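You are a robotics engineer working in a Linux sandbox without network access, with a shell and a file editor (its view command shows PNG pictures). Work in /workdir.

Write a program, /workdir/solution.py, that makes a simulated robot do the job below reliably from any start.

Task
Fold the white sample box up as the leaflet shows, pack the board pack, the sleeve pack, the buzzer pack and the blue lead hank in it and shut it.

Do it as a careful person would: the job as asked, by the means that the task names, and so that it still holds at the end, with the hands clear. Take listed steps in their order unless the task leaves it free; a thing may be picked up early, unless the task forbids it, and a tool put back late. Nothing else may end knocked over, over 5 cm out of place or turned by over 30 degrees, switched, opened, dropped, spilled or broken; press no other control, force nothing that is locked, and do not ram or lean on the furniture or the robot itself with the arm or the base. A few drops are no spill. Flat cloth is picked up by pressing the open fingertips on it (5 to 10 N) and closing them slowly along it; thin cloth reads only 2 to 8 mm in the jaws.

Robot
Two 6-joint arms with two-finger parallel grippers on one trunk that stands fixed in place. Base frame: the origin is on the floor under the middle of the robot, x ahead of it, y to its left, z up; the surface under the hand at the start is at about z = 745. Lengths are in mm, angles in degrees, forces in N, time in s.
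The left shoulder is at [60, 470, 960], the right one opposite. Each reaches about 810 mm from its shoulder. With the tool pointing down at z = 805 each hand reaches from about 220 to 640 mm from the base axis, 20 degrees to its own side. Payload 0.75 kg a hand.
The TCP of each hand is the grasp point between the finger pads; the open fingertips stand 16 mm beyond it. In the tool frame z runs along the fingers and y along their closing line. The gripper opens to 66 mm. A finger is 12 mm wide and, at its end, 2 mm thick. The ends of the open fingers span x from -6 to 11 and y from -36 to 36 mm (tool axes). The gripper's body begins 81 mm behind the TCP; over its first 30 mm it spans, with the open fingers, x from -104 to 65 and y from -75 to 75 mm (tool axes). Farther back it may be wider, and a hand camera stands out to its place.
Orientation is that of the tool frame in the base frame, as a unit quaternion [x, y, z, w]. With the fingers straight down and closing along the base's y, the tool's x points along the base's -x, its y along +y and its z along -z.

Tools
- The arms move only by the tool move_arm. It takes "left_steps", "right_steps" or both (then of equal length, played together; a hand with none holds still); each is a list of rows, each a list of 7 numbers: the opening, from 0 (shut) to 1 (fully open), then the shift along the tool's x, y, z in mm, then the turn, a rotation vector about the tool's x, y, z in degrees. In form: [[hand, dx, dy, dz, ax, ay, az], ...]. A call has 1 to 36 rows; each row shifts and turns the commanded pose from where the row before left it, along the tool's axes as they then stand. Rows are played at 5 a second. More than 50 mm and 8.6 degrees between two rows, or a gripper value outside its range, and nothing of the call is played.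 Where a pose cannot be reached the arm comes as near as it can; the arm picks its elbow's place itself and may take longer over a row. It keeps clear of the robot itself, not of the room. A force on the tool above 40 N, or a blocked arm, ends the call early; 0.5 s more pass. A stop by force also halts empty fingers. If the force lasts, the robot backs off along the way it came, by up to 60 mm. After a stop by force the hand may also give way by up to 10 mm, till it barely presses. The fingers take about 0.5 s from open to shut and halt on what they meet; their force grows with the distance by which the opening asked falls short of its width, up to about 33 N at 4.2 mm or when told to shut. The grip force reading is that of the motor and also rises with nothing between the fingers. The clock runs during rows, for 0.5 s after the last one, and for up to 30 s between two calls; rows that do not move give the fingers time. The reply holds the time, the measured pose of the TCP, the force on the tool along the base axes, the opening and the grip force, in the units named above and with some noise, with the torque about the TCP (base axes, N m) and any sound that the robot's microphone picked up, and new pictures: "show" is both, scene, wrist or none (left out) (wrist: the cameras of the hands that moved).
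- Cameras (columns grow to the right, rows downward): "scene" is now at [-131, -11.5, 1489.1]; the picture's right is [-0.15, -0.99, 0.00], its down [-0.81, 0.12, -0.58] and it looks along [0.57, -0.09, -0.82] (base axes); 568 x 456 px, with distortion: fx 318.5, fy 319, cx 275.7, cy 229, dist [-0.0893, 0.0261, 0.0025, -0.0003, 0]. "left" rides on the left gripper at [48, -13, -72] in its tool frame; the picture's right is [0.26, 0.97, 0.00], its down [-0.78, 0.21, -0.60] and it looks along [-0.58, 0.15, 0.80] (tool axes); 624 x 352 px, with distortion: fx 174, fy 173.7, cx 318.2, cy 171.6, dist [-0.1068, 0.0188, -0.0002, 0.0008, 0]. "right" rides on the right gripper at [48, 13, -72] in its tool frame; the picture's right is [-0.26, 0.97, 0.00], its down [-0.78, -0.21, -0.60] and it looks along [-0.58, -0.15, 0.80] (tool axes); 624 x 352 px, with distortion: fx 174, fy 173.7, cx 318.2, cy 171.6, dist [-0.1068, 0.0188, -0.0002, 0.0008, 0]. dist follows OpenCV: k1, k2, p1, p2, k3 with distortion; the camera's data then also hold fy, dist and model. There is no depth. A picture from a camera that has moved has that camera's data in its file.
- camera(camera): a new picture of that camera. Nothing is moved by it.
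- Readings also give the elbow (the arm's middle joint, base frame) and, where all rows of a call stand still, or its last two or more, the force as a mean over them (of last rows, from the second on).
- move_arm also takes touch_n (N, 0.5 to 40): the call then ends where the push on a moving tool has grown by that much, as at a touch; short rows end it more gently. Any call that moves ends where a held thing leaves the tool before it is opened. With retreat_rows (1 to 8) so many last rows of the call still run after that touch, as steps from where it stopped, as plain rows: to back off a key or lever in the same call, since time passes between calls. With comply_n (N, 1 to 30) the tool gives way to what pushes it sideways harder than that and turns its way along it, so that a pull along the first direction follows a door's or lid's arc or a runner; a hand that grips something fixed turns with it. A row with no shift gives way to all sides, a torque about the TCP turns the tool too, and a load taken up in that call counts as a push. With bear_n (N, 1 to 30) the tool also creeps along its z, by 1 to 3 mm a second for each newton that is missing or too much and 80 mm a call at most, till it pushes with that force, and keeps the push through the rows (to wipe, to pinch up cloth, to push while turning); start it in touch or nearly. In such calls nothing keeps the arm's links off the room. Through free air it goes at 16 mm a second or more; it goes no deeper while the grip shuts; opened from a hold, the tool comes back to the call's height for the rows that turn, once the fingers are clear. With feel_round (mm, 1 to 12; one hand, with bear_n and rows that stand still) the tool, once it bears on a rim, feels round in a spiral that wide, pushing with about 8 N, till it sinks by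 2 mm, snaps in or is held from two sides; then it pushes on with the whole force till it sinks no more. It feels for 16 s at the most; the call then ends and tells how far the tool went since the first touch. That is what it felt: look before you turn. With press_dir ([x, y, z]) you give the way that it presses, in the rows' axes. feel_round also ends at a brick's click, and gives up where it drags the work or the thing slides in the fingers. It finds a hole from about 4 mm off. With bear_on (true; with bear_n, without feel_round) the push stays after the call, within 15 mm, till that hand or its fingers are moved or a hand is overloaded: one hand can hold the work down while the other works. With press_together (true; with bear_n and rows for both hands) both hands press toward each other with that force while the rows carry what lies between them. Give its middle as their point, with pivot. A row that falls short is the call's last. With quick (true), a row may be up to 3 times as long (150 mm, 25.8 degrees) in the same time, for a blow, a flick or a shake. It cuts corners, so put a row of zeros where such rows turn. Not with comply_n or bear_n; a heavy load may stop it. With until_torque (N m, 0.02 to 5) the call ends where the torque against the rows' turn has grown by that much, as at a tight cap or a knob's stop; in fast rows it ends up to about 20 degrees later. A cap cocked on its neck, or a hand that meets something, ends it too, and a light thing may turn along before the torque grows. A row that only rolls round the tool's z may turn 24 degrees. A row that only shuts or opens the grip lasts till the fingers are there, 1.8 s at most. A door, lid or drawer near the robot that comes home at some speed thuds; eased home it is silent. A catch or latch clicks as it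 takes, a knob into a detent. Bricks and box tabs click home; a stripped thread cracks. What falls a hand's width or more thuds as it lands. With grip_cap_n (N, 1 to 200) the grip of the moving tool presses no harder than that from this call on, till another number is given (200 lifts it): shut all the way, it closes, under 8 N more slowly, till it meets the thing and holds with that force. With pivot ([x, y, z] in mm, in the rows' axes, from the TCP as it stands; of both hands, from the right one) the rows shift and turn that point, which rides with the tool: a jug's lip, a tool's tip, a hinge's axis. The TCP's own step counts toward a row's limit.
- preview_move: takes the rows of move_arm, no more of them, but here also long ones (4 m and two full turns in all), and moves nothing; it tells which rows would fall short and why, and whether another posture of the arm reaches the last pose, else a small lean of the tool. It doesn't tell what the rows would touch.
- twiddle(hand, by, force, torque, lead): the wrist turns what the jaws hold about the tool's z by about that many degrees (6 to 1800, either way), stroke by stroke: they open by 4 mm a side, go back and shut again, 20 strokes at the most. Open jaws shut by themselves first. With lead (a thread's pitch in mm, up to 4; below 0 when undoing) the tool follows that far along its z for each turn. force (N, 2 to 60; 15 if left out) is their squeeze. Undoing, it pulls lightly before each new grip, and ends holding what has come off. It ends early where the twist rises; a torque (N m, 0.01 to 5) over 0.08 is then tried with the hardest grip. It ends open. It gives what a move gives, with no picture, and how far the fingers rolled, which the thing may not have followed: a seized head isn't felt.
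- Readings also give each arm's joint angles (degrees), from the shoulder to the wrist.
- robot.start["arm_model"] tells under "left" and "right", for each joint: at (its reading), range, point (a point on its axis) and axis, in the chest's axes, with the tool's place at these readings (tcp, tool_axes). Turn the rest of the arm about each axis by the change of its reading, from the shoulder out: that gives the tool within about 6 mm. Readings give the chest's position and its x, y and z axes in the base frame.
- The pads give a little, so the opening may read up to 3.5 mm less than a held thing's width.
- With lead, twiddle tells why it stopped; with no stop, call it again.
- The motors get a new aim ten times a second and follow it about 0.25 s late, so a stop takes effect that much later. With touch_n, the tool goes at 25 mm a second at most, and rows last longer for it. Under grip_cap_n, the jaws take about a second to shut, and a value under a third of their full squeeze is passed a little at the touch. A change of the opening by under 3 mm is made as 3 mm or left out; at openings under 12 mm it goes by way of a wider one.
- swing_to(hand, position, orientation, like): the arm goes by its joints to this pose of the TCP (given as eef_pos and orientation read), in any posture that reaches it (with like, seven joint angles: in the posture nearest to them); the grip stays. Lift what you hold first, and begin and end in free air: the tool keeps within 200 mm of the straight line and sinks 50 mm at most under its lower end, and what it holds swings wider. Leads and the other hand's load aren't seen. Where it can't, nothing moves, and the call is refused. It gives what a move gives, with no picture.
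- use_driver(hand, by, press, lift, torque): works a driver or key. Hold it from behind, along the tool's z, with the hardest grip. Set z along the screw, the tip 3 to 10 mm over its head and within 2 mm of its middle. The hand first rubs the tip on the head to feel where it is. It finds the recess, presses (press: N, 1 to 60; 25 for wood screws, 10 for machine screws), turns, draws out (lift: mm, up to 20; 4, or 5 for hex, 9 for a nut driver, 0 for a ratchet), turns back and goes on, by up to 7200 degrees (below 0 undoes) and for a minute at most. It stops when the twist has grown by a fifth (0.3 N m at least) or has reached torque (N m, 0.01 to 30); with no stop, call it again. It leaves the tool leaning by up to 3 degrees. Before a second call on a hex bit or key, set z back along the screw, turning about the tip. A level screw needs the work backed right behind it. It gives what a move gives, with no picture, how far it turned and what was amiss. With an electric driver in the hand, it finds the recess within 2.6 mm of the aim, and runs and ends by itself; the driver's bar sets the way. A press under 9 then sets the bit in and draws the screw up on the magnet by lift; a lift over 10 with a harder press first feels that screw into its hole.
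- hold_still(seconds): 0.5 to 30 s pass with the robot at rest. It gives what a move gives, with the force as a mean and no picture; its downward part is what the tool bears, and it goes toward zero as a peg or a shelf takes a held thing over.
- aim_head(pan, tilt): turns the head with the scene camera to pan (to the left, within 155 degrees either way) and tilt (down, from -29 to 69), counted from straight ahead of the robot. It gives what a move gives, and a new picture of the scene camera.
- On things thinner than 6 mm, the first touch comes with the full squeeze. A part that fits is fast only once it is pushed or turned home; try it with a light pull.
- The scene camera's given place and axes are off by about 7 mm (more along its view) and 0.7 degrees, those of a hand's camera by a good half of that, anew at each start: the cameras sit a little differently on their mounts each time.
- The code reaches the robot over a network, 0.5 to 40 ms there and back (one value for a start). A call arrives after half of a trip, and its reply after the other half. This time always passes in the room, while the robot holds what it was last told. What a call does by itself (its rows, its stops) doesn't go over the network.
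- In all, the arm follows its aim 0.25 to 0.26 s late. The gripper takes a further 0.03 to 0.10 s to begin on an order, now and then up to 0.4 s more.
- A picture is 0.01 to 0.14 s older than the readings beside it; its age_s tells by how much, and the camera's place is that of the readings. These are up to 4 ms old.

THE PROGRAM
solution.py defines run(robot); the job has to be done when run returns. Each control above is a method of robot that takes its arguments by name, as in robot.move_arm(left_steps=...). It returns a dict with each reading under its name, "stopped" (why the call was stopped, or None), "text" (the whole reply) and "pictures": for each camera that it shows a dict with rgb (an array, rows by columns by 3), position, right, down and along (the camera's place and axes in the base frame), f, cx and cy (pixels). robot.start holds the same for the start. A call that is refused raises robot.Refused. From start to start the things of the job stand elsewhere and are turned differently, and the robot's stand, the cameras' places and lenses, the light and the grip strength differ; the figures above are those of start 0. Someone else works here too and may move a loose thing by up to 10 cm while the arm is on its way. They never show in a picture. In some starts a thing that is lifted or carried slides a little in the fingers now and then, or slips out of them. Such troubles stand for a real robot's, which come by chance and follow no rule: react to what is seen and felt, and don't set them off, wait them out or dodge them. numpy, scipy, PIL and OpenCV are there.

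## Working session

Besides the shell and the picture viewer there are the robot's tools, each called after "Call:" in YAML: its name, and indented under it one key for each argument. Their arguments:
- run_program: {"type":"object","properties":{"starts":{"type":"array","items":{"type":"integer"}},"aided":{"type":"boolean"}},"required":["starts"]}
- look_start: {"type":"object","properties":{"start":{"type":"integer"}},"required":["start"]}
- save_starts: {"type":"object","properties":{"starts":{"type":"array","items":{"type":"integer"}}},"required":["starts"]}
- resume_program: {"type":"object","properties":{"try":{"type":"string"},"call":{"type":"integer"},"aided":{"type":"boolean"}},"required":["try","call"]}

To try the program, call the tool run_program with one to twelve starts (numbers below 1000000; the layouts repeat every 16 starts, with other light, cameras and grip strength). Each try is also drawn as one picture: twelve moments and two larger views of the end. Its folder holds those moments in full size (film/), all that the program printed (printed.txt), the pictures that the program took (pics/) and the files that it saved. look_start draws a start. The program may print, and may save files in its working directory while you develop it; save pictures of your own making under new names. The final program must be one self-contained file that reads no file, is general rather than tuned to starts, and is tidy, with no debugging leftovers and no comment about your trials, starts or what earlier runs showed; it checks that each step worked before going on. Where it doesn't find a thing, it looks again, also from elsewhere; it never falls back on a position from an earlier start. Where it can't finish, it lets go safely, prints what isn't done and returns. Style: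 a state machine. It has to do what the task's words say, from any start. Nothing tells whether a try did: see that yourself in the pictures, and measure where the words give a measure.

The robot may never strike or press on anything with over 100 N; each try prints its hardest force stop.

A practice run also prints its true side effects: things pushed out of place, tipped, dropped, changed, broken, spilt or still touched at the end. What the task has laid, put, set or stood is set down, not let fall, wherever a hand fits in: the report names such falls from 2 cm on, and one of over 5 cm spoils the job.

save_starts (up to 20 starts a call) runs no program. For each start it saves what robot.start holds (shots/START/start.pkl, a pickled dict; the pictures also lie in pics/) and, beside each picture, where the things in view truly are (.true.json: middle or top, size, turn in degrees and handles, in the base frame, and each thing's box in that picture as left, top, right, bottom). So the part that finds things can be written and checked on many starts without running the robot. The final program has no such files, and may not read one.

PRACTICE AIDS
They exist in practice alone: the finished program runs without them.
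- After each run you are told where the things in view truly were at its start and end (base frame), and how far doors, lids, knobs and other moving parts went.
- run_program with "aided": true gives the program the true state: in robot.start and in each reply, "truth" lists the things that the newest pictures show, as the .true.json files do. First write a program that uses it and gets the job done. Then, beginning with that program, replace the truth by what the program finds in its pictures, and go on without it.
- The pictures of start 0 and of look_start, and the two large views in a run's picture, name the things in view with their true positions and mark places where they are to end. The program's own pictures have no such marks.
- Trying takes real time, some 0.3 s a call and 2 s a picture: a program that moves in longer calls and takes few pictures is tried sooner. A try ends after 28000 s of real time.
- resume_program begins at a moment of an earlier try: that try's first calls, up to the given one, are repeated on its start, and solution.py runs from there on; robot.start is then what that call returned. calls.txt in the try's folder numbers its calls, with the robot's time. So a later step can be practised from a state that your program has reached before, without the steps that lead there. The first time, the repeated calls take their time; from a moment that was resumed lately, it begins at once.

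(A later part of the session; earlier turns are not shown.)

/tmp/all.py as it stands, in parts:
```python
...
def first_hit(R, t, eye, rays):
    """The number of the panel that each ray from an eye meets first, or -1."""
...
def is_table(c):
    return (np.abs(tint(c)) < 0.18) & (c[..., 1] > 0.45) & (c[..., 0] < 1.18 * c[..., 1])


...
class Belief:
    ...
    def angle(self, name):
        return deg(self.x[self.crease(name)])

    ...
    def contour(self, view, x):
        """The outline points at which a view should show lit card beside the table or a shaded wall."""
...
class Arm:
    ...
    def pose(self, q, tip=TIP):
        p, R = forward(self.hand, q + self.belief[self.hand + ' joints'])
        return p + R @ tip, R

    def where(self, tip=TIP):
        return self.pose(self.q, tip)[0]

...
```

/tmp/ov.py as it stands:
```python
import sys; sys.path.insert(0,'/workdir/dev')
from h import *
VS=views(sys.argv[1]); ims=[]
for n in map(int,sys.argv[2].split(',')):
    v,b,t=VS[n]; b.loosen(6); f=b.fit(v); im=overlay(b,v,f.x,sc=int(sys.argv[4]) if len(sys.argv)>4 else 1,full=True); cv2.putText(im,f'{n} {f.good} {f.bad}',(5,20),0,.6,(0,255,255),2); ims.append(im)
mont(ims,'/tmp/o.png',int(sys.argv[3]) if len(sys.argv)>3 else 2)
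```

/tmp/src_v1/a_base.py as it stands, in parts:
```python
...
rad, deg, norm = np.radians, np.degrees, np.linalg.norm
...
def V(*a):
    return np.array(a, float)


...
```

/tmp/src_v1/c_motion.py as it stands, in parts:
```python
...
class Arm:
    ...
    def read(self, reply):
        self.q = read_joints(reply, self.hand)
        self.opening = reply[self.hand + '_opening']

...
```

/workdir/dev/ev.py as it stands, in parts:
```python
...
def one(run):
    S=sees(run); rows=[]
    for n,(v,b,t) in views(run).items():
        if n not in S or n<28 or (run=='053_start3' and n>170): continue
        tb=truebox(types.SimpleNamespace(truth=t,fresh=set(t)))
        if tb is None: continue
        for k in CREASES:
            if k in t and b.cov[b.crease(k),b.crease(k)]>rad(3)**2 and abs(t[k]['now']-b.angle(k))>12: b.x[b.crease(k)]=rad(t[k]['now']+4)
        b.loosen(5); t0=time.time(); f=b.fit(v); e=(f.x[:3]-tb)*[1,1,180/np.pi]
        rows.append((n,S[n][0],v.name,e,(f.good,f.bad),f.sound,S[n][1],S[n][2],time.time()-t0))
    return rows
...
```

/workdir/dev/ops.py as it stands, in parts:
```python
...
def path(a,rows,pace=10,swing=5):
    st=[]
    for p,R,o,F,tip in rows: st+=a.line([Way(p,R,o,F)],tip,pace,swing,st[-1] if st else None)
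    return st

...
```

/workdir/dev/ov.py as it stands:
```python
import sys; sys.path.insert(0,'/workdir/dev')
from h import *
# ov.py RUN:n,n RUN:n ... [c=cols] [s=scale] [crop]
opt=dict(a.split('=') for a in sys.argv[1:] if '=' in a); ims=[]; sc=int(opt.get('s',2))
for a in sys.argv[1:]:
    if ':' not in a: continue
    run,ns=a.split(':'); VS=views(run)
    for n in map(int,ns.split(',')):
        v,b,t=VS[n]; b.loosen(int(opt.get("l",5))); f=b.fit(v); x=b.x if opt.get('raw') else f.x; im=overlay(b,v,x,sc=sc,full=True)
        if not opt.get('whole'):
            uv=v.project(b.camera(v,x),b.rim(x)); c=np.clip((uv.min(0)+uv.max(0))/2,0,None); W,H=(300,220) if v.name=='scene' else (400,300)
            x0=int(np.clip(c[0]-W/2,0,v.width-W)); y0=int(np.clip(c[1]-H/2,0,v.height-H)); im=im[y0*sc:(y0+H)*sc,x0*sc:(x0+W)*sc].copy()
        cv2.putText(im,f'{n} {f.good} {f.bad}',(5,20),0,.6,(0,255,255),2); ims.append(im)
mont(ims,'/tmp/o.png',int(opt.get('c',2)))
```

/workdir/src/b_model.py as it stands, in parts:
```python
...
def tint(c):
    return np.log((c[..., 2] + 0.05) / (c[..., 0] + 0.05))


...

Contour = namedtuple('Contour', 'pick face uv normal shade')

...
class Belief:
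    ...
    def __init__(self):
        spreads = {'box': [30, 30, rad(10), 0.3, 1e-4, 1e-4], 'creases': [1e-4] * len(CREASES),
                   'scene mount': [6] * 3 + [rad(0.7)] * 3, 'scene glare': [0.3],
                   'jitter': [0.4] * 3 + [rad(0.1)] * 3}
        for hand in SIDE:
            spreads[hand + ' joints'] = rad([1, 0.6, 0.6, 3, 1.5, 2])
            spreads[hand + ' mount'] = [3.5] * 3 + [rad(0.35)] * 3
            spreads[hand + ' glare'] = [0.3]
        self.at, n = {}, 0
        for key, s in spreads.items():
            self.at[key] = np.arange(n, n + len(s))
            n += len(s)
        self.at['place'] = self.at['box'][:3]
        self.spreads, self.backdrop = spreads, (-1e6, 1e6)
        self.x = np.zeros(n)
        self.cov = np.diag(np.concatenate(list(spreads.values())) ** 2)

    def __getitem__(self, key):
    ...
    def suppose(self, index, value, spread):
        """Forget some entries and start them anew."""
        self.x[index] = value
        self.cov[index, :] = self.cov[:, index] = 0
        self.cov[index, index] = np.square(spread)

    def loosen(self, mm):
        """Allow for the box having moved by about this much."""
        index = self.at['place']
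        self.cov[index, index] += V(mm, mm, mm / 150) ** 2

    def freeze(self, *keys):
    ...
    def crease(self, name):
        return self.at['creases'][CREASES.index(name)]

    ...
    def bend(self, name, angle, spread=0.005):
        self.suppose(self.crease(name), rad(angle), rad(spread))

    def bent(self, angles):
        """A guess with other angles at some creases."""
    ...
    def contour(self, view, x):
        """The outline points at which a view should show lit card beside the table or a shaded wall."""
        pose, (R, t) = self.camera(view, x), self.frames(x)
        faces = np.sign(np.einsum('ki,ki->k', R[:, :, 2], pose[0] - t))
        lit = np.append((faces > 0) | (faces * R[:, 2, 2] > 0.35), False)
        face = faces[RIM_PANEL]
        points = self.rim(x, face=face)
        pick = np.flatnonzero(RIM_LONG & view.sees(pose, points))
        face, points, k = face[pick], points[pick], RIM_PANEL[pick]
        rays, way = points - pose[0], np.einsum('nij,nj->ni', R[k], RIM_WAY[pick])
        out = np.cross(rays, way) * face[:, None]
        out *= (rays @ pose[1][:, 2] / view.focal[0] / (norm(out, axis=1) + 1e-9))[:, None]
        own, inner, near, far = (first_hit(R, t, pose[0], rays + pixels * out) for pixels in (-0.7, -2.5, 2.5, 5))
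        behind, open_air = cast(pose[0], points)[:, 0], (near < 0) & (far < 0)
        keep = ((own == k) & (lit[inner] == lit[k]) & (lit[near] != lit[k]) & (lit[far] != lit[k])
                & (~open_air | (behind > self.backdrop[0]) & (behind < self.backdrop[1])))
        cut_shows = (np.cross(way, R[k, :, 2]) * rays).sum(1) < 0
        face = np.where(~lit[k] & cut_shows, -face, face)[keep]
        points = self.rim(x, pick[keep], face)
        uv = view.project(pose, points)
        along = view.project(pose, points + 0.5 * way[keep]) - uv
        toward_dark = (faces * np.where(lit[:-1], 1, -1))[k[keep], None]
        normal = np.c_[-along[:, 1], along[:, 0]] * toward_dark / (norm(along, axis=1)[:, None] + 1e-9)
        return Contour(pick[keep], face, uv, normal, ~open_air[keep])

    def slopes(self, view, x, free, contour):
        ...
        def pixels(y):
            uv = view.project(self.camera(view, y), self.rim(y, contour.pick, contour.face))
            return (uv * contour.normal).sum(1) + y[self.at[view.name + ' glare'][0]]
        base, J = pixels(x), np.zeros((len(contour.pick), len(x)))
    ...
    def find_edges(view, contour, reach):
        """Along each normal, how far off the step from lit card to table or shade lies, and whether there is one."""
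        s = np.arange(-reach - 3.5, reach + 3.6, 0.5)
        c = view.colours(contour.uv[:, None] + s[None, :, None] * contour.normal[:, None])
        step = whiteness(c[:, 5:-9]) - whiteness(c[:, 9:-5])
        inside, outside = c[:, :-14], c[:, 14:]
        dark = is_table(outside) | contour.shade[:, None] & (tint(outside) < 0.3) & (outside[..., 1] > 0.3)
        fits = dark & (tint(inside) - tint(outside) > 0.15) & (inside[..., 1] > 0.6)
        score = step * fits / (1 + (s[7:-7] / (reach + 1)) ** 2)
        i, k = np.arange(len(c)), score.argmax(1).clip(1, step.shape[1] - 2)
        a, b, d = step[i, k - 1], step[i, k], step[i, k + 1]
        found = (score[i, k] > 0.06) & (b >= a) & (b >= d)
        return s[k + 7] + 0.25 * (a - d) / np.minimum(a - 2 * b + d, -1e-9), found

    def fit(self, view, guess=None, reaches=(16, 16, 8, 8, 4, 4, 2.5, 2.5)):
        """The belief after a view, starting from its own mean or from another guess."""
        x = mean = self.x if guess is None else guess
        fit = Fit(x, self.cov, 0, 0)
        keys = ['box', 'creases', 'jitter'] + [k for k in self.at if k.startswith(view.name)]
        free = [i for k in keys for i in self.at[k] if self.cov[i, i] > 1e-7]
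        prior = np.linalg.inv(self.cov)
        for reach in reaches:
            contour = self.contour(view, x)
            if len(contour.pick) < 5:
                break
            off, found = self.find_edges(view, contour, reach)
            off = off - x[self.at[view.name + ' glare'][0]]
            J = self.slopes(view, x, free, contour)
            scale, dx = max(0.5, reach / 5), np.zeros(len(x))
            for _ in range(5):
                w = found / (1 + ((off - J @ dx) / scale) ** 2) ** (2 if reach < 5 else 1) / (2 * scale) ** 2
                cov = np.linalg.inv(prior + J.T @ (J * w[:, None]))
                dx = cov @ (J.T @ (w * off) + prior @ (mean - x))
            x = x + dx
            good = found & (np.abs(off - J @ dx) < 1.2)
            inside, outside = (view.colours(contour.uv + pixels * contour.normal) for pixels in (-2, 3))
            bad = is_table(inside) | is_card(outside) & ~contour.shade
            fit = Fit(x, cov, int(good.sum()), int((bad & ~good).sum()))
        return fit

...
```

View /tmp/o.png

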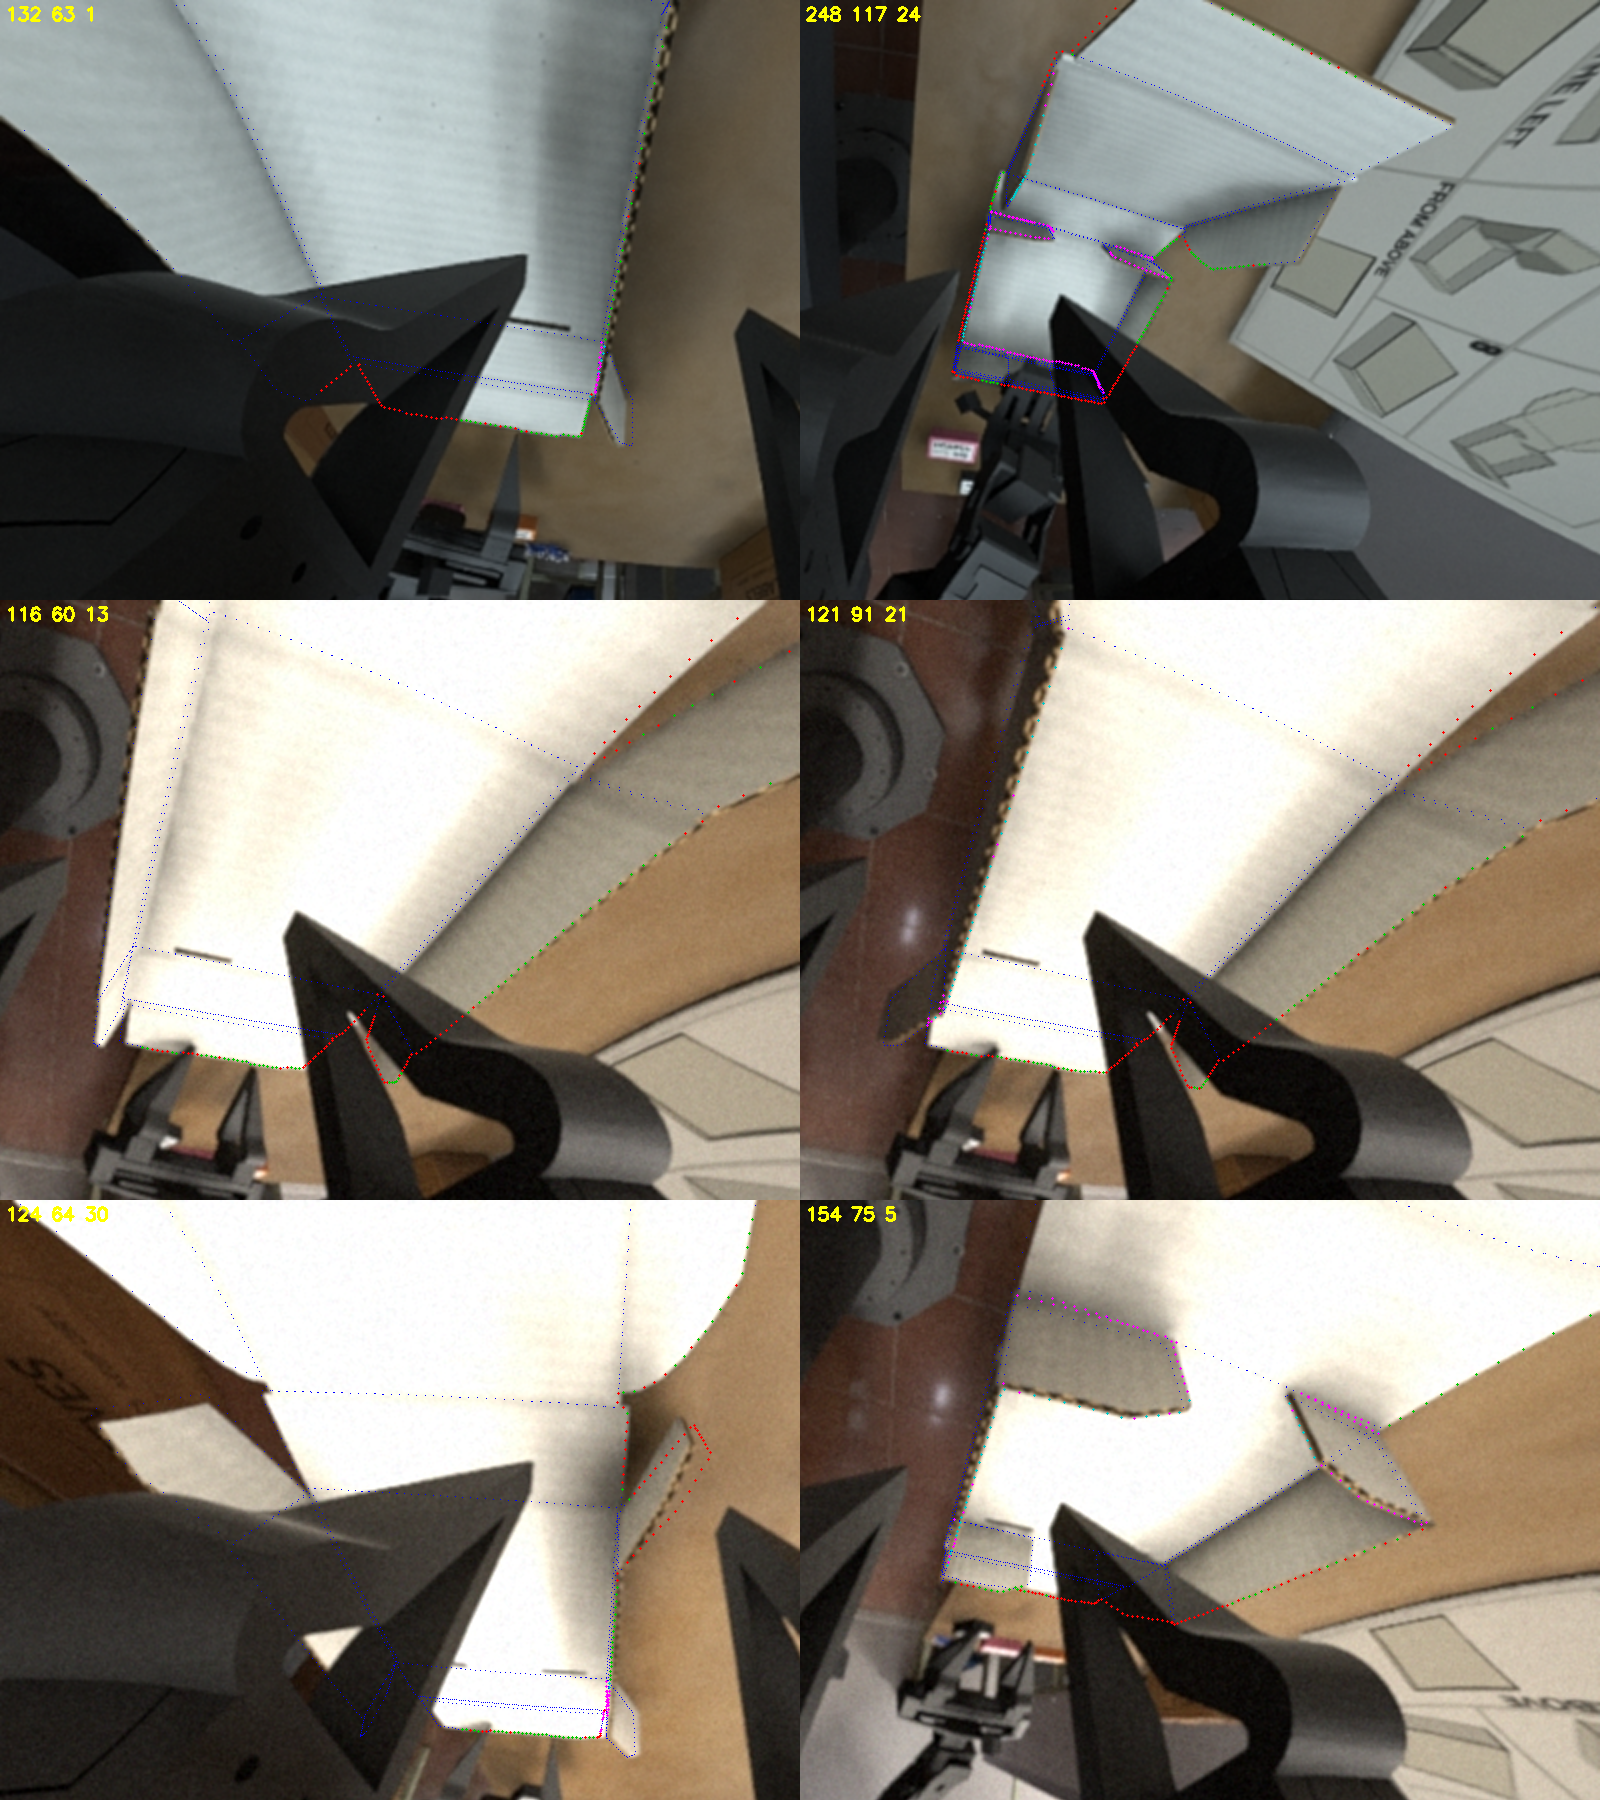

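```bash
cd /workdir; python3 - <<'E'
def sub(p,*pairs):
    s=open(p).read()
    for a,b in pairs:
        assert s.count(a)==1,(s.count(a),a)
        s=s.replace(a,b)
    open(p,'w').write(s)
def between(p,a,b,new):
    s=open(p).read(); i=s.index(a); j=s.index(b,i) if b else len(s); open(p,'w').write(s[:i]+new+s[j:])
open('dev/ed.py','w').write('''def sub(p,*pairs):
    s=open(p).read()
    for a,b in pairs:
        assert s.count(a)==1,(s.count(a),a)
        s=s.replace(a,b)
    open(p,'w').write(s)
def between(p,a,b,new):
    s=open(p).read(); i=s.index(a); j=s.index(b,i) if b else len(s); open(p,'w').write(s[:i]+new+s[j:])
A,B,C,D,E,Z=('/workdir/src/'+n for n in ('a_base.py','b_model.py','c_motion.py','d_bench.py','e_job.py','z_run.py'))
''')
B='src/b_model.py'
sub(B,("""        self.spreads, self.backdrop = spreads, (-1e6, 1e6)
        self.x = np.zeros(n)
        self.cov = np.diag(np.concatenate(list(spreads.values())) ** 2)
""","""        self.spreads, self.backdrop = spreads, (-1e6, 1e6)
        self.x, self.creep, self.cov = np.zeros(n), np.zeros(n), np.zeros((n, n))
        self.forget()
"""),
('''    def loosen(self, mm):
        """Allow for the box having moved by about this much."""
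        index = self.at['place']
        self.cov[index, index] += V(mm, mm, mm / 150) ** 2
''','''    def forget(self):
        """Start anew, with no more than a rough idea of where the flat blank lies."""
        for key, spread in self.spreads.items():
            self.suppose(self.at[key], self[key] if key == 'box' else 0, spread)

    def loosen(self, mm):
        """Allow for the box having moved by about this much, and for its free creases having crept."""
        self.creep[self.at['place']] = mm, mm, mm / 150
        self.cov += np.diag(self.creep ** 2)
'''),
("""        self.suppose(self.crease(name), rad(angle), rad(spread))
""","""        self.suppose(self.crease(name), rad(angle), rad(spread))
        self.creep[self.crease(name)] = rad(spread) / 3
"""),
("""        keep = ((own == k) & (lit[inner] == lit[k]) & (lit[near] != lit[k]) & (lit[far] != lit[k])
                & (~open_air | (behind > self.backdrop[0]) & (behind < self.backdrop[1])))
""","""        keep = ((own == k) & (lit[inner] == lit[k]) & (lit[near] != lit[k]) & (lit[far] != lit[k])
                & (~open_air | (behind < self.backdrop[1])))
"""),
("normal, ~open_air[keep])","normal, (~open_air | (behind < self.backdrop[0]))[keep])"),
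("(tint(outside) < 0.3) & (outside[..., 1] > 0.3)","(tint(outside) < 0.3) & (outside[..., 1] > 0.15)"))
E
python3 dev/ev.py 053_start0 053_start1 053_start3 053_start5 045 049 051
```

```text
053_start0 median [2.2 0.2 0.1] time 0.15
   215 back left [ 0.1 -4.   0.1] (136, 14)  | old [ 0.1 -3.7  0.1] (165, 12)
   219 fold_wing right [ 0.6 -0.3  0.6] (21, 1) UNSOUND | old [ 3.1 -2.8  0.1] None
   257 fold_wing scene [ 3.8  0.3 -0.2] (147, 5)  | old [-0.  -2.2  0.5] None
053_start1 median [-1.   0.4 -0.3] time 0.15
   132 square left [ 6.   1.2 -2. ] (39, 30) UNSOUND | old [ 1.8  0.5 -0.3] (109, 4)
   248 fold_wing left [ 3.  -3.6  0.1] (81, 14)  | old [-1.8 -2.6  0.2] None
   265 fold_wing right [ 0.  -1.1 -0.1] (21, 2) UNSOUND | old [-0.2 -1.4 -0. ] None
053_start3 median [1.2 3.8 0.4] time 0.15
   114 square left [ 9.8  0.2 -3.2] (28, 32) UNSOUND | old [-2.2 -0.6  0.1] (92, 4)
   116 push_over left [-4.4  2.3  0.2] (103, 20)  | old [-4.2  2.3  0. ] (64, 15)
   121 square left [-4.7  3.   0.2] (98, 21)  | old [-4.7  3.  -0.1] (59, 16)
   154 hold_side left [-3.7  0.5  0. ] (79, 16)  | old [-6.9  2.6 -1.5] (48, 3)
   166 see_front right [3.3 5.3 0.1] (115, 0)  | old [2.9 3.1 0. ] (132, 1)
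   170 roll right [ 4.8  2.3 -0.1] (99, 3)  | old [ 5.4  2.2 -0.1] (91, 2)
053_start5 median [ 3.8 -1.8 -0.2] time 0.15
045 median [-1.7  0.8 -0.3] time 0.13
   125 push_over left [-0.1  3.9 -0. ] (120, 2)  | old [-0.3  4.1 -0. ] (74, 0)
   130 square left [0.4 3.6 0.1] (113, 2)  | old [0.5 3.7 0.1] (71, 0)
   164 hold_side left [-1.3  2.  -0.1] (88, 42) UNSOUND | old [ 1.5 -0.5  1.3] (83, 6)
   180 roll right [-0.3 -6.6  0.1] (116, 1)  | old [-0.5 -6.6  0.1] (121, 2)
049 median [-4.1  1.2 -0. ] time 0.16
051 median [-3.2 -0.7 -0.2] time 0.18
new 154 [1.35 1.49 0.23] old 138 [1.55 1.52 0.33]
```

```bash
cd /workdir; python3 - <<'E'
import sys; sys.path.insert(0,'dev'); from ed import *
sub(B,("""        out *= (rays @ pose[1][:, 2] / view.focal[0] / (norm(out, axis=1) + 1e-9))[:, None]
        own, inner, near, far = (first_hit(R, t, pose[0], rays + pixels * out) for pixels in (-0.7, -2.5, 2.5, 5))
""","""        pixel = rays @ pose[1][:, 2] / view.focal[0]
        out *= (np.maximum(pixel, 1) / (norm(out, axis=1) + 1e-9))[:, None]
        own, inner, near, far = (first_hit(R, t, pose[0], rays + steps * out) for steps in (-0.7, -2.5, 2.5, 5))
"""),
("""        toward_dark = (faces * np.where(lit[:-1], 1, -1))[k[keep], None]
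        normal = np.c_[-along[:, 1], along[:, 0]] * toward_dark / (norm(along, axis=1)[:, None] + 1e-9)
""","""        length = (faces * np.where(lit[:-1], 1, -1))[k[keep]] / np.minimum(pixel[keep], 1)
        normal = np.c_[-along[:, 1], along[:, 0]] * (length / (norm(along, axis=1) + 1e-9))[:, None]
"""),
("return (uv * contour.normal).sum(1) + y[","return (uv * contour.normal).sum(1) / (contour.normal ** 2).sum(1) + y["),
("contour.uv + pixels * contour.normal) for pixels in (-2, 3)","contour.uv + steps * contour.normal) for steps in (-2, 3)"),
("Contour = namedtuple(","# A normal points from light to dark, and is a pixel long or a millimetre, whichever is more.\nContour = namedtuple("))
E
python3 dev/ev.py 053_start0 053_start1 053_start3 053_start5 045 049 051;  python3 dev/ov.py 045:164,180 053_start3:166,170
```

```text
053_start0 median [2.2 0.2 0.1] time 0.12
   123 square left [ 4.4 -2.1 -1.8] (42, 15) UNSOUND | old [ 1.4 -3.  -0. ] (95, 2)
   215 back left [ 0.1 -4.1  0.1] (130, 9)  | old [ 0.1 -3.7  0.1] (165, 12)
   219 fold_wing right [ 1.2 -0.1  0.7] (22, 1) UNSOUND | old [ 3.1 -2.8  0.1] None
   257 fold_wing scene [ 3.8  0.3 -0.2] (147, 5)  | old [-0.  -2.2  0.5] None
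053_start1 median [-1.   0.3 -0.3] time 0.15
   132 square left [ 5.7  1.4 -1.7] (50, 12)  | old [ 1.8  0.6 -0.3] (109, 4)
   265 fold_wing right [-0.6 -0.9 -0.2] (22, 2) UNSOUND | old [-0.2 -1.3 -0. ] None
053_start3 median [1.3 3.8 0.4] time 0.12
   116 push_over left [-4.5  2.4  0.2] (102, 11)  | old [-4.3  2.3 -0. ] (64, 15)
   121 square left [-4.8  2.8  0.2] (104, 13)  | old [-4.8  3.  -0.1] (59, 16)
   124 fold_ear left [-3.5 -1.6 -0.4] (101, 36) UNSOUND | old [-2.9 -0.6 -0.4] (114, 27)
   154 hold_side left [-2.7  5.9  0.9] (53, 36) UNSOUND | old [-7.   2.6 -1.5] (48, 3)
   166 see_front right [3.3 5.6 0.2] (97, 0)  | old [ 2.8  3.1 -0. ] (132, 1)
   170 roll right [4.6 9.2 0.1] (95, 26)  | old [ 5.3  2.2 -0.1] (91, 2)
053_start5 median [ 3.7 -1.8 -0.2] time 0.14
   111 square left [ 4.6 -2.3 -1.4] (72, 2)  | old [ 1.2 -2.5 -0.2] (93, 5)
045 median [-1.7  0.8 -0.2] time 0.17
   125 push_over left [-0.2  3.9 -0.1] (114, 2)  | old [-0.3  4.1 -0.1] (74, 0)
   130 square left [0.4 3.8 0. ] (112, 2)  | old [0.5 3.7 0. ] (71, 0)
   164 hold_side left [-0.1  2.6  0.4] (80, 25) UNSOUND | old [ 1.5 -0.5  1.2] (83, 6)
   176 see_front right [ 1.3 -4.4 -0. ] (92, 2)  | old [ 1.6 -3.1  0. ] (127, 4)
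   180 roll right [-0.3 -6.   0. ] (103, 1)  | old [-0.5 -6.6  0. ] (121, 2)
049 median [-4.1  1.2  0. ] time 0.16
051 median [-3.2 -0.7 -0.2] time 0.17
new 153 [1.41 1.68 0.27] old 138 [1.55 1.52 0.33]
```

View /tmp/o.png

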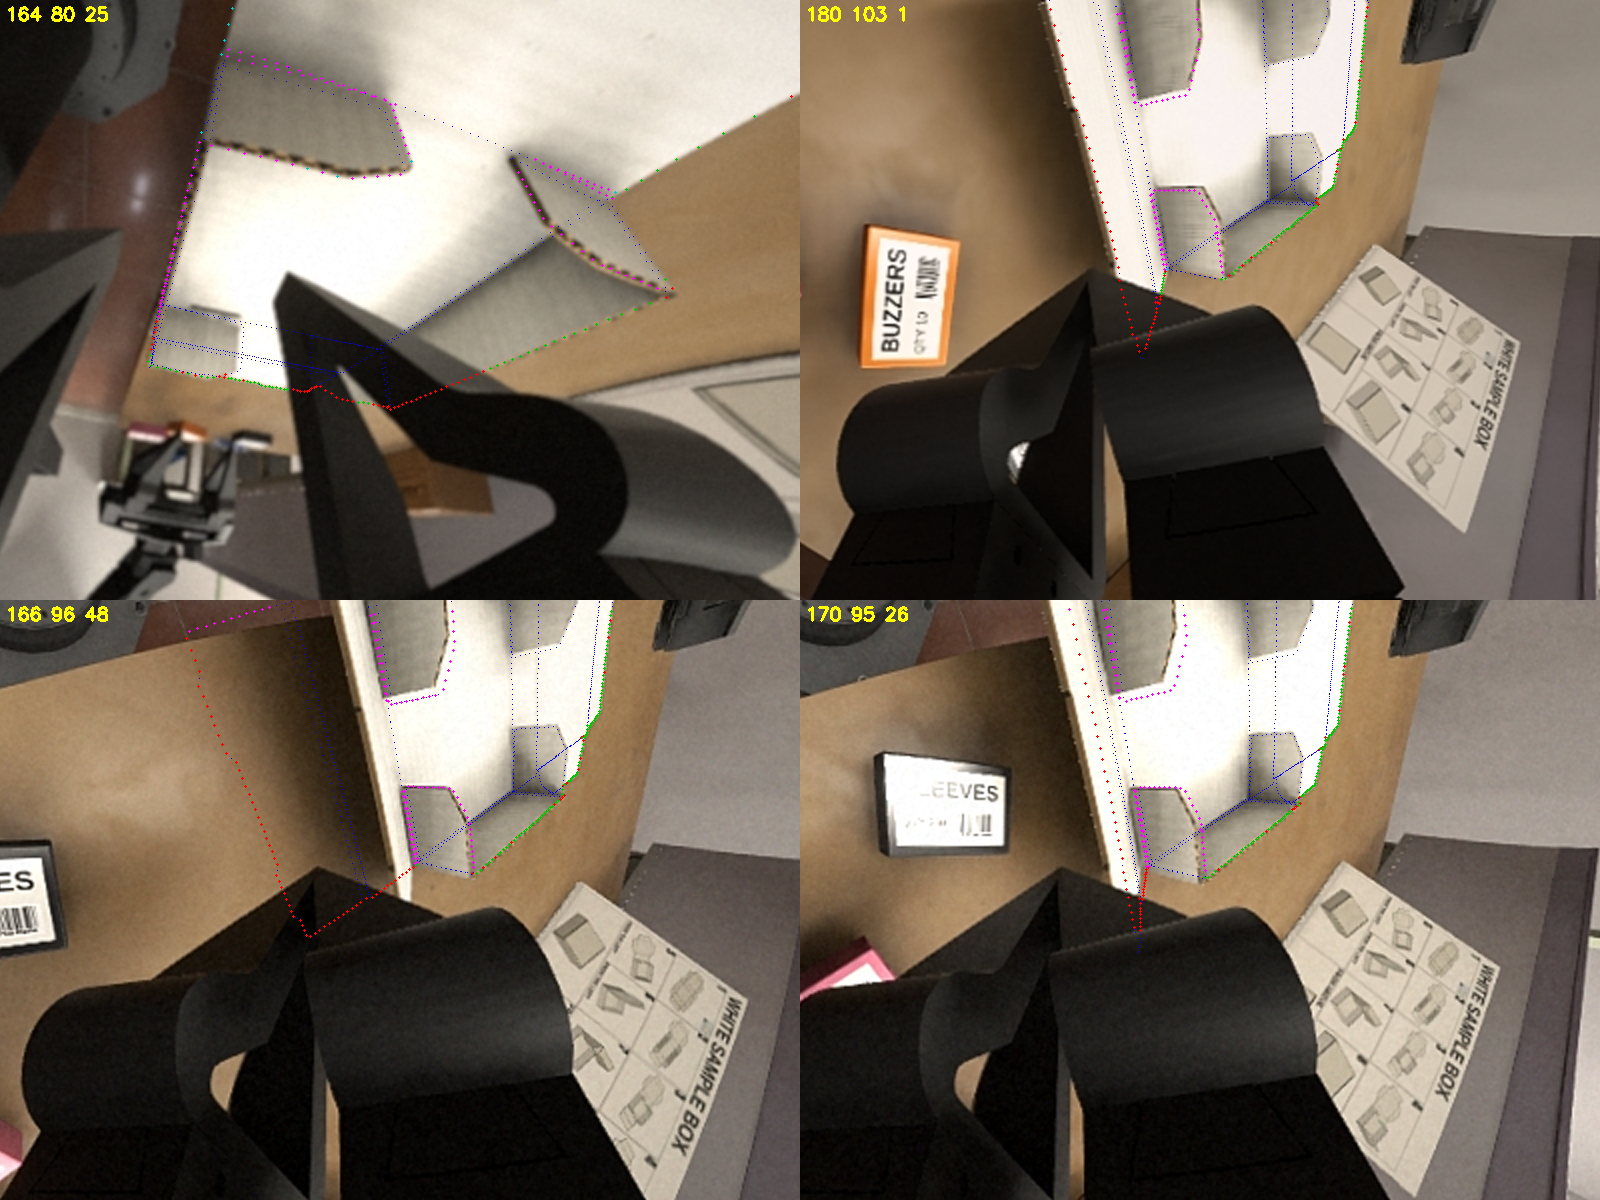

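```bash
cd /workdir; python3 - <<'E'
import sys; sys.path.insert(0,'dev'); from ed import *
between(B,"        dark = is_table(outside) |","        score = step * fits","""        browner = (tint(outside) < np.minimum(0.3, tint(inside) - 0.15)) & (outside[..., 1] > 0.12)
        greyer = contour.shade[:, None] & (outside[..., 1] > 0.65) & (outside[..., 1] < 0.8 * inside[..., 1])
        fits = (browner | greyer) & (tint(inside) > 0.1) & (inside[..., 1] > 0.6)
""")
E
python3 dev/ev.py 053_start0 053_start1 053_start3 053_start5 045 049 051;  python3 dev/ov.py 045:164,180 053_start3:154,170
```

```text
053_start0 median [2.1 0.2 0.1] time 0.15
   123 square left [ 4.  -2.4 -1.6] (54, 19) UNSOUND | old [ 1.5 -3.   0. ] (95, 2)
   219 fold_wing right [ 1.3 -0.1  0.7] (23, 1) UNSOUND | old [ 3.2 -2.8  0.1] None
   257 fold_wing scene [ 3.9  0.1 -0.2] (149, 3)  | old [ 0.1 -2.2  0.5] None
053_start1 median [-1.   0.5 -0.3] time 0.15
   132 square left [ 5.1  1.4 -1.6] (53, 27) UNSOUND | old [ 1.8  0.4 -0.3] (109, 4)
   265 fold_wing right [-0.6 -1.  -0.2] (26, 2) UNSOUND | old [-0.2 -1.5 -0. ] None
053_start3 median [1.2 3.8 0.4] time 0.11
   114 square left [ 2.3  0.1 -0.7] (45, 37) UNSOUND | old [-2.2 -0.6  0.1] (92, 4)
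   116 push_over left [-4.4  2.4  0.2] (119, 8)  | old [-4.2  2.3 -0. ] (64, 15)
   121 square left [-4.7  2.9  0.1] (103, 13)  | old [-4.7  3.  -0.1] (59, 16)
   154 hold_side left [-2.6  1.5  0.5] (93, 46) UNSOUND | old [-6.9  2.6 -1.5] (48, 3)
   170 roll right [ 5.1  1.5 -0.1] (129, 3)  | old [ 5.4  2.2 -0.1] (91, 2)
053_start5 median [ 3.7 -1.8 -0.2] time 0.14
   111 square left [ 3.6 -2.6 -1. ] (88, 1)  | old [ 1.2 -2.5 -0.2] (93, 5)
045 median [-1.6  0.9 -0.2] time 0.1
   125 push_over left [-0.2  3.7 -0.1] (119, 2)  | old [-0.4  4.  -0.1] (74, 0)
   130 square left [0.3 3.6 0. ] (117, 2)  | old [ 0.4  3.6 -0. ] (71, 0)
   164 hold_side left [0.4 3.1 0.9] (87, 29) UNSOUND | old [ 1.4 -0.6  1.2] (83, 6)
   170 front right [-0.9 -6.5 -1. ] (147, 28)  | old [-0.6 -1.2 -1.5] (76, 3)
   180 roll right [-0.2 -6.1  0. ] (155, 1)  | old [-0.6 -6.7 -0. ] (121, 2)
049 median [-4.1  1.2  0. ] time 0.16
051 median [-3.2  0.4 -0.2] time 0.17
new 152 [1.29 1.42 0.22] old 138 [1.55 1.55 0.33]
```

View /tmp/o.png

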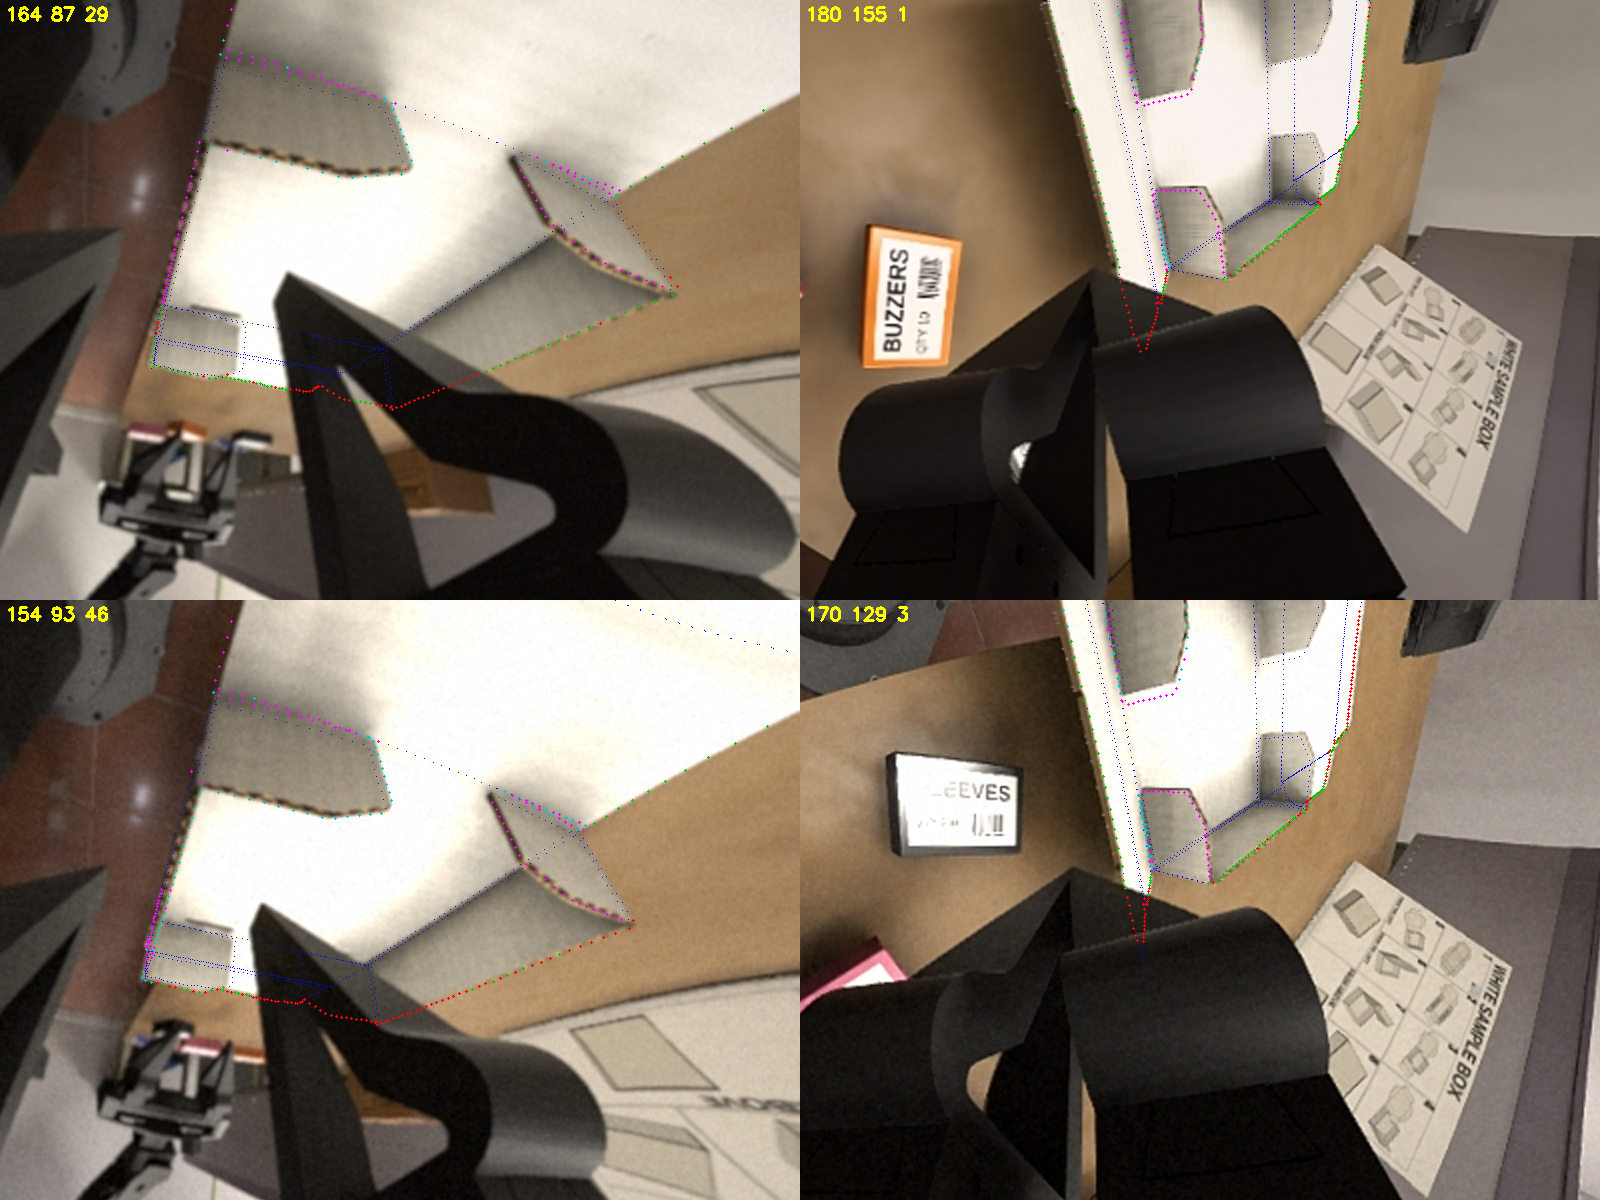

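```bash
cd /workdir; python3 - <<'E'
import sys; sys.path.insert(0,'dev'); from ed import *
sub('dev/ev.py',("        b.loosen(5);","""        J=[float(a) for a in os.environ.get('J','0.4,0.1').split(',')]; b.suppose(b.at['jitter'],0,[J[0]]*3+[rad(J[1])]*3)
        for k in CREASES:
            i=b.crease(k)
            if b.cov[i,i]>1e-7: b.creep[i]=rad(4 if 'ear' in k else 1)
            elif 'ear' in k and b.angle(k): b.creep[i]=rad(1.5)
        b.loosen(10 if S[n][0]=='square' else 5);"""))
E
for J in 0.4,0.1 1,0.2 1.5,0.35 2.5,0.5; do echo J=$J; J=$J python3 dev/ev.py 053_start0 053_start1 053_start3 053_start5 045 049 051 | grep -v median | cut -c1-70; done
```

```text
J=0.4,0.1
   219 fold_wing right [ 1.4 -0.2  0.7] (22, 1) UNSOUND | old [ 3.3 -2
   257 fold_wing scene [ 3.6  0.1 -0.2] (150, 3)  | old [ 0.2 -2.2  0.
   173 hold_side left [0.7 1.1 0.7] (116, 38) UNSOUND | old [ 4.5  1.3
   265 fold_wing right [-0.5 -1.  -0.2] (26, 2) UNSOUND | old [-0.2 -1
   116 push_over left [-4.2  2.6  0.2] (117, 10)  | old [-4.2  2.3 -0.
   121 square left [-4.4  2.8  0.1] (109, 12)  | old [-4.7  3.  -0.1] 
   170 roll right [ 5.5  1.3 -0. ] (129, 3)  | old [ 5.4  2.2 -0.1] (9
   125 push_over left [-0.2  3.6 -0.1] (120, 2)  | old [-0.4  3.9 -0.1
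   170 front right [-0.8 -6.9 -1.1] (134, 28)  | old [-0.6 -1.3 -1.5] 
   180 roll right [-1.9 -5.1 -0.4] (169, 2)  | old [-0.6 -6.8 -0. ] (1
new 156 [1.27 1.44 0.23] old 138 [1.55 1.55 0.33]
J=1,0.2
   219 fold_wing right [ 0.5 -0.6  0.5] (24, 1) UNSOUND | old [ 3.3 -2
   245 fold_wing scene [-3.8 -1.6 -0. ] (221, 3)  | old [ 1.5 -0.9  0.
   257 fold_wing scene [ 3.6 -0.2 -0.2] (152, 2)  | old [ 0.2 -2.1  0.
   173 hold_side left [0.9 1.2 0.7] (119, 39) UNSOUND | old [ 4.4  1.5
   235 fold_wing scene [-3.8 -1.7 -0.1] (214, 2)  | old [-1.5 -2.1 -0.
   265 fold_wing right [-0.6 -0.8 -0.2] (27, 2) UNSOUND | old [-0.3 -1
   154 hold_side left [-1.6  1.2  0.4] (115, 49) UNSOUND | old [-6.7  
   81 sides scene [-5.9  1.8 -0. ] (238, 11)  | old [-2.5  0.3 -0. ] (
   180 roll right [-2.2 -4.7 -0.5] (171, 2)  | old [-0.7 -6.4 -0. ] (1
new 155 [1.28 1.19 0.21] old 138 [1.56 1.57 0.33]
J=1.5,0.35
   219 fold_wing right [ 0.6 -0.3  0.6] (19, 1) UNSOUND | old [ 2.9 -2
   245 fold_wing scene [-7.1 -1.5  0.1] (219, 3)  | old [ 1.1 -0.6  0.
   257 fold_wing scene [ 3.5 -0.6 -0.2] (153, 3)  | old [-0.2 -1.8  0.
   173 hold_side left [0.8 1.3 0.6] (119, 38) UNSOUND | old [ 4.3  1.6
   235 fold_wing scene [-5.3 -2.1 -0.1] (211, 2)  | old [-1.6 -2.  -0.
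   265 fold_wing right [-0.7 -0.7 -0.2] (26, 2) UNSOUND | old [-0.4 -1
   154 hold_side left [-1.5  1.4  0.4] (117, 49) UNSOUND | old [-6.8  
   81 sides scene [-8.9  3.3 -0.2] (246, 10)  | old [-2.7  0.4 -0. ] (
   180 roll right [-2.5 -4.3 -0.4] (175, 2)  | old [-0.9 -6.4  0. ] (1
new 155 [1.58 1.22 0.2 ] old 138 [1.58 1.61 0.32]
J=2.5,0.5
   219 fold_wing right [ 0.8 -0.6  0.4] (20, 1) UNSOUND | old [ 3.  -2
   245 fold_wing scene [-8.  -1.6  0.1] (231, 2)  | old [ 1.2 -0.7  0.
   173 hold_side left [1.2 1.5 0.6] (117, 37) UNSOUND | old [ 4.2  1.8
   235 fold_wing scene [-6.  -2.2 -0.1] (209, 2)  | old [-1.7 -1.8 -0.
   265 fold_wing right [-0.8 -0.5 -0.2] (28, 2) UNSOUND | old [-0.5 -0
   145 fold_ear left [ 3.5  0.6 -0.8] (80, 8)  | old [ 2.6  1.6 -1. ] 
   56 raise_side left [ 1.  -3.6  0. ] (101, 0)  | old [-0.6 -3.  -0.1
   81 sides scene [-11.    3.4  -0.2] (240, 10)  | old [-2.6  0.4  0. 
   180 roll right [-2.2 -4.8 -0.4] (178, 1)  | old [-0.9 -6.7  0.1] (1
   225 fold_wing scene [-3.9  1.   0.1] (201, 14)  | old [1.2 0.  0.1]
   271 fill scene [-3.6 -2.1 -0.3] (209, 2)  | old [ 0.8 -2.7  1. ] (1
new 156 [1.76 1.3  0.22] old 138 [1.59 1.62 0.32]
```

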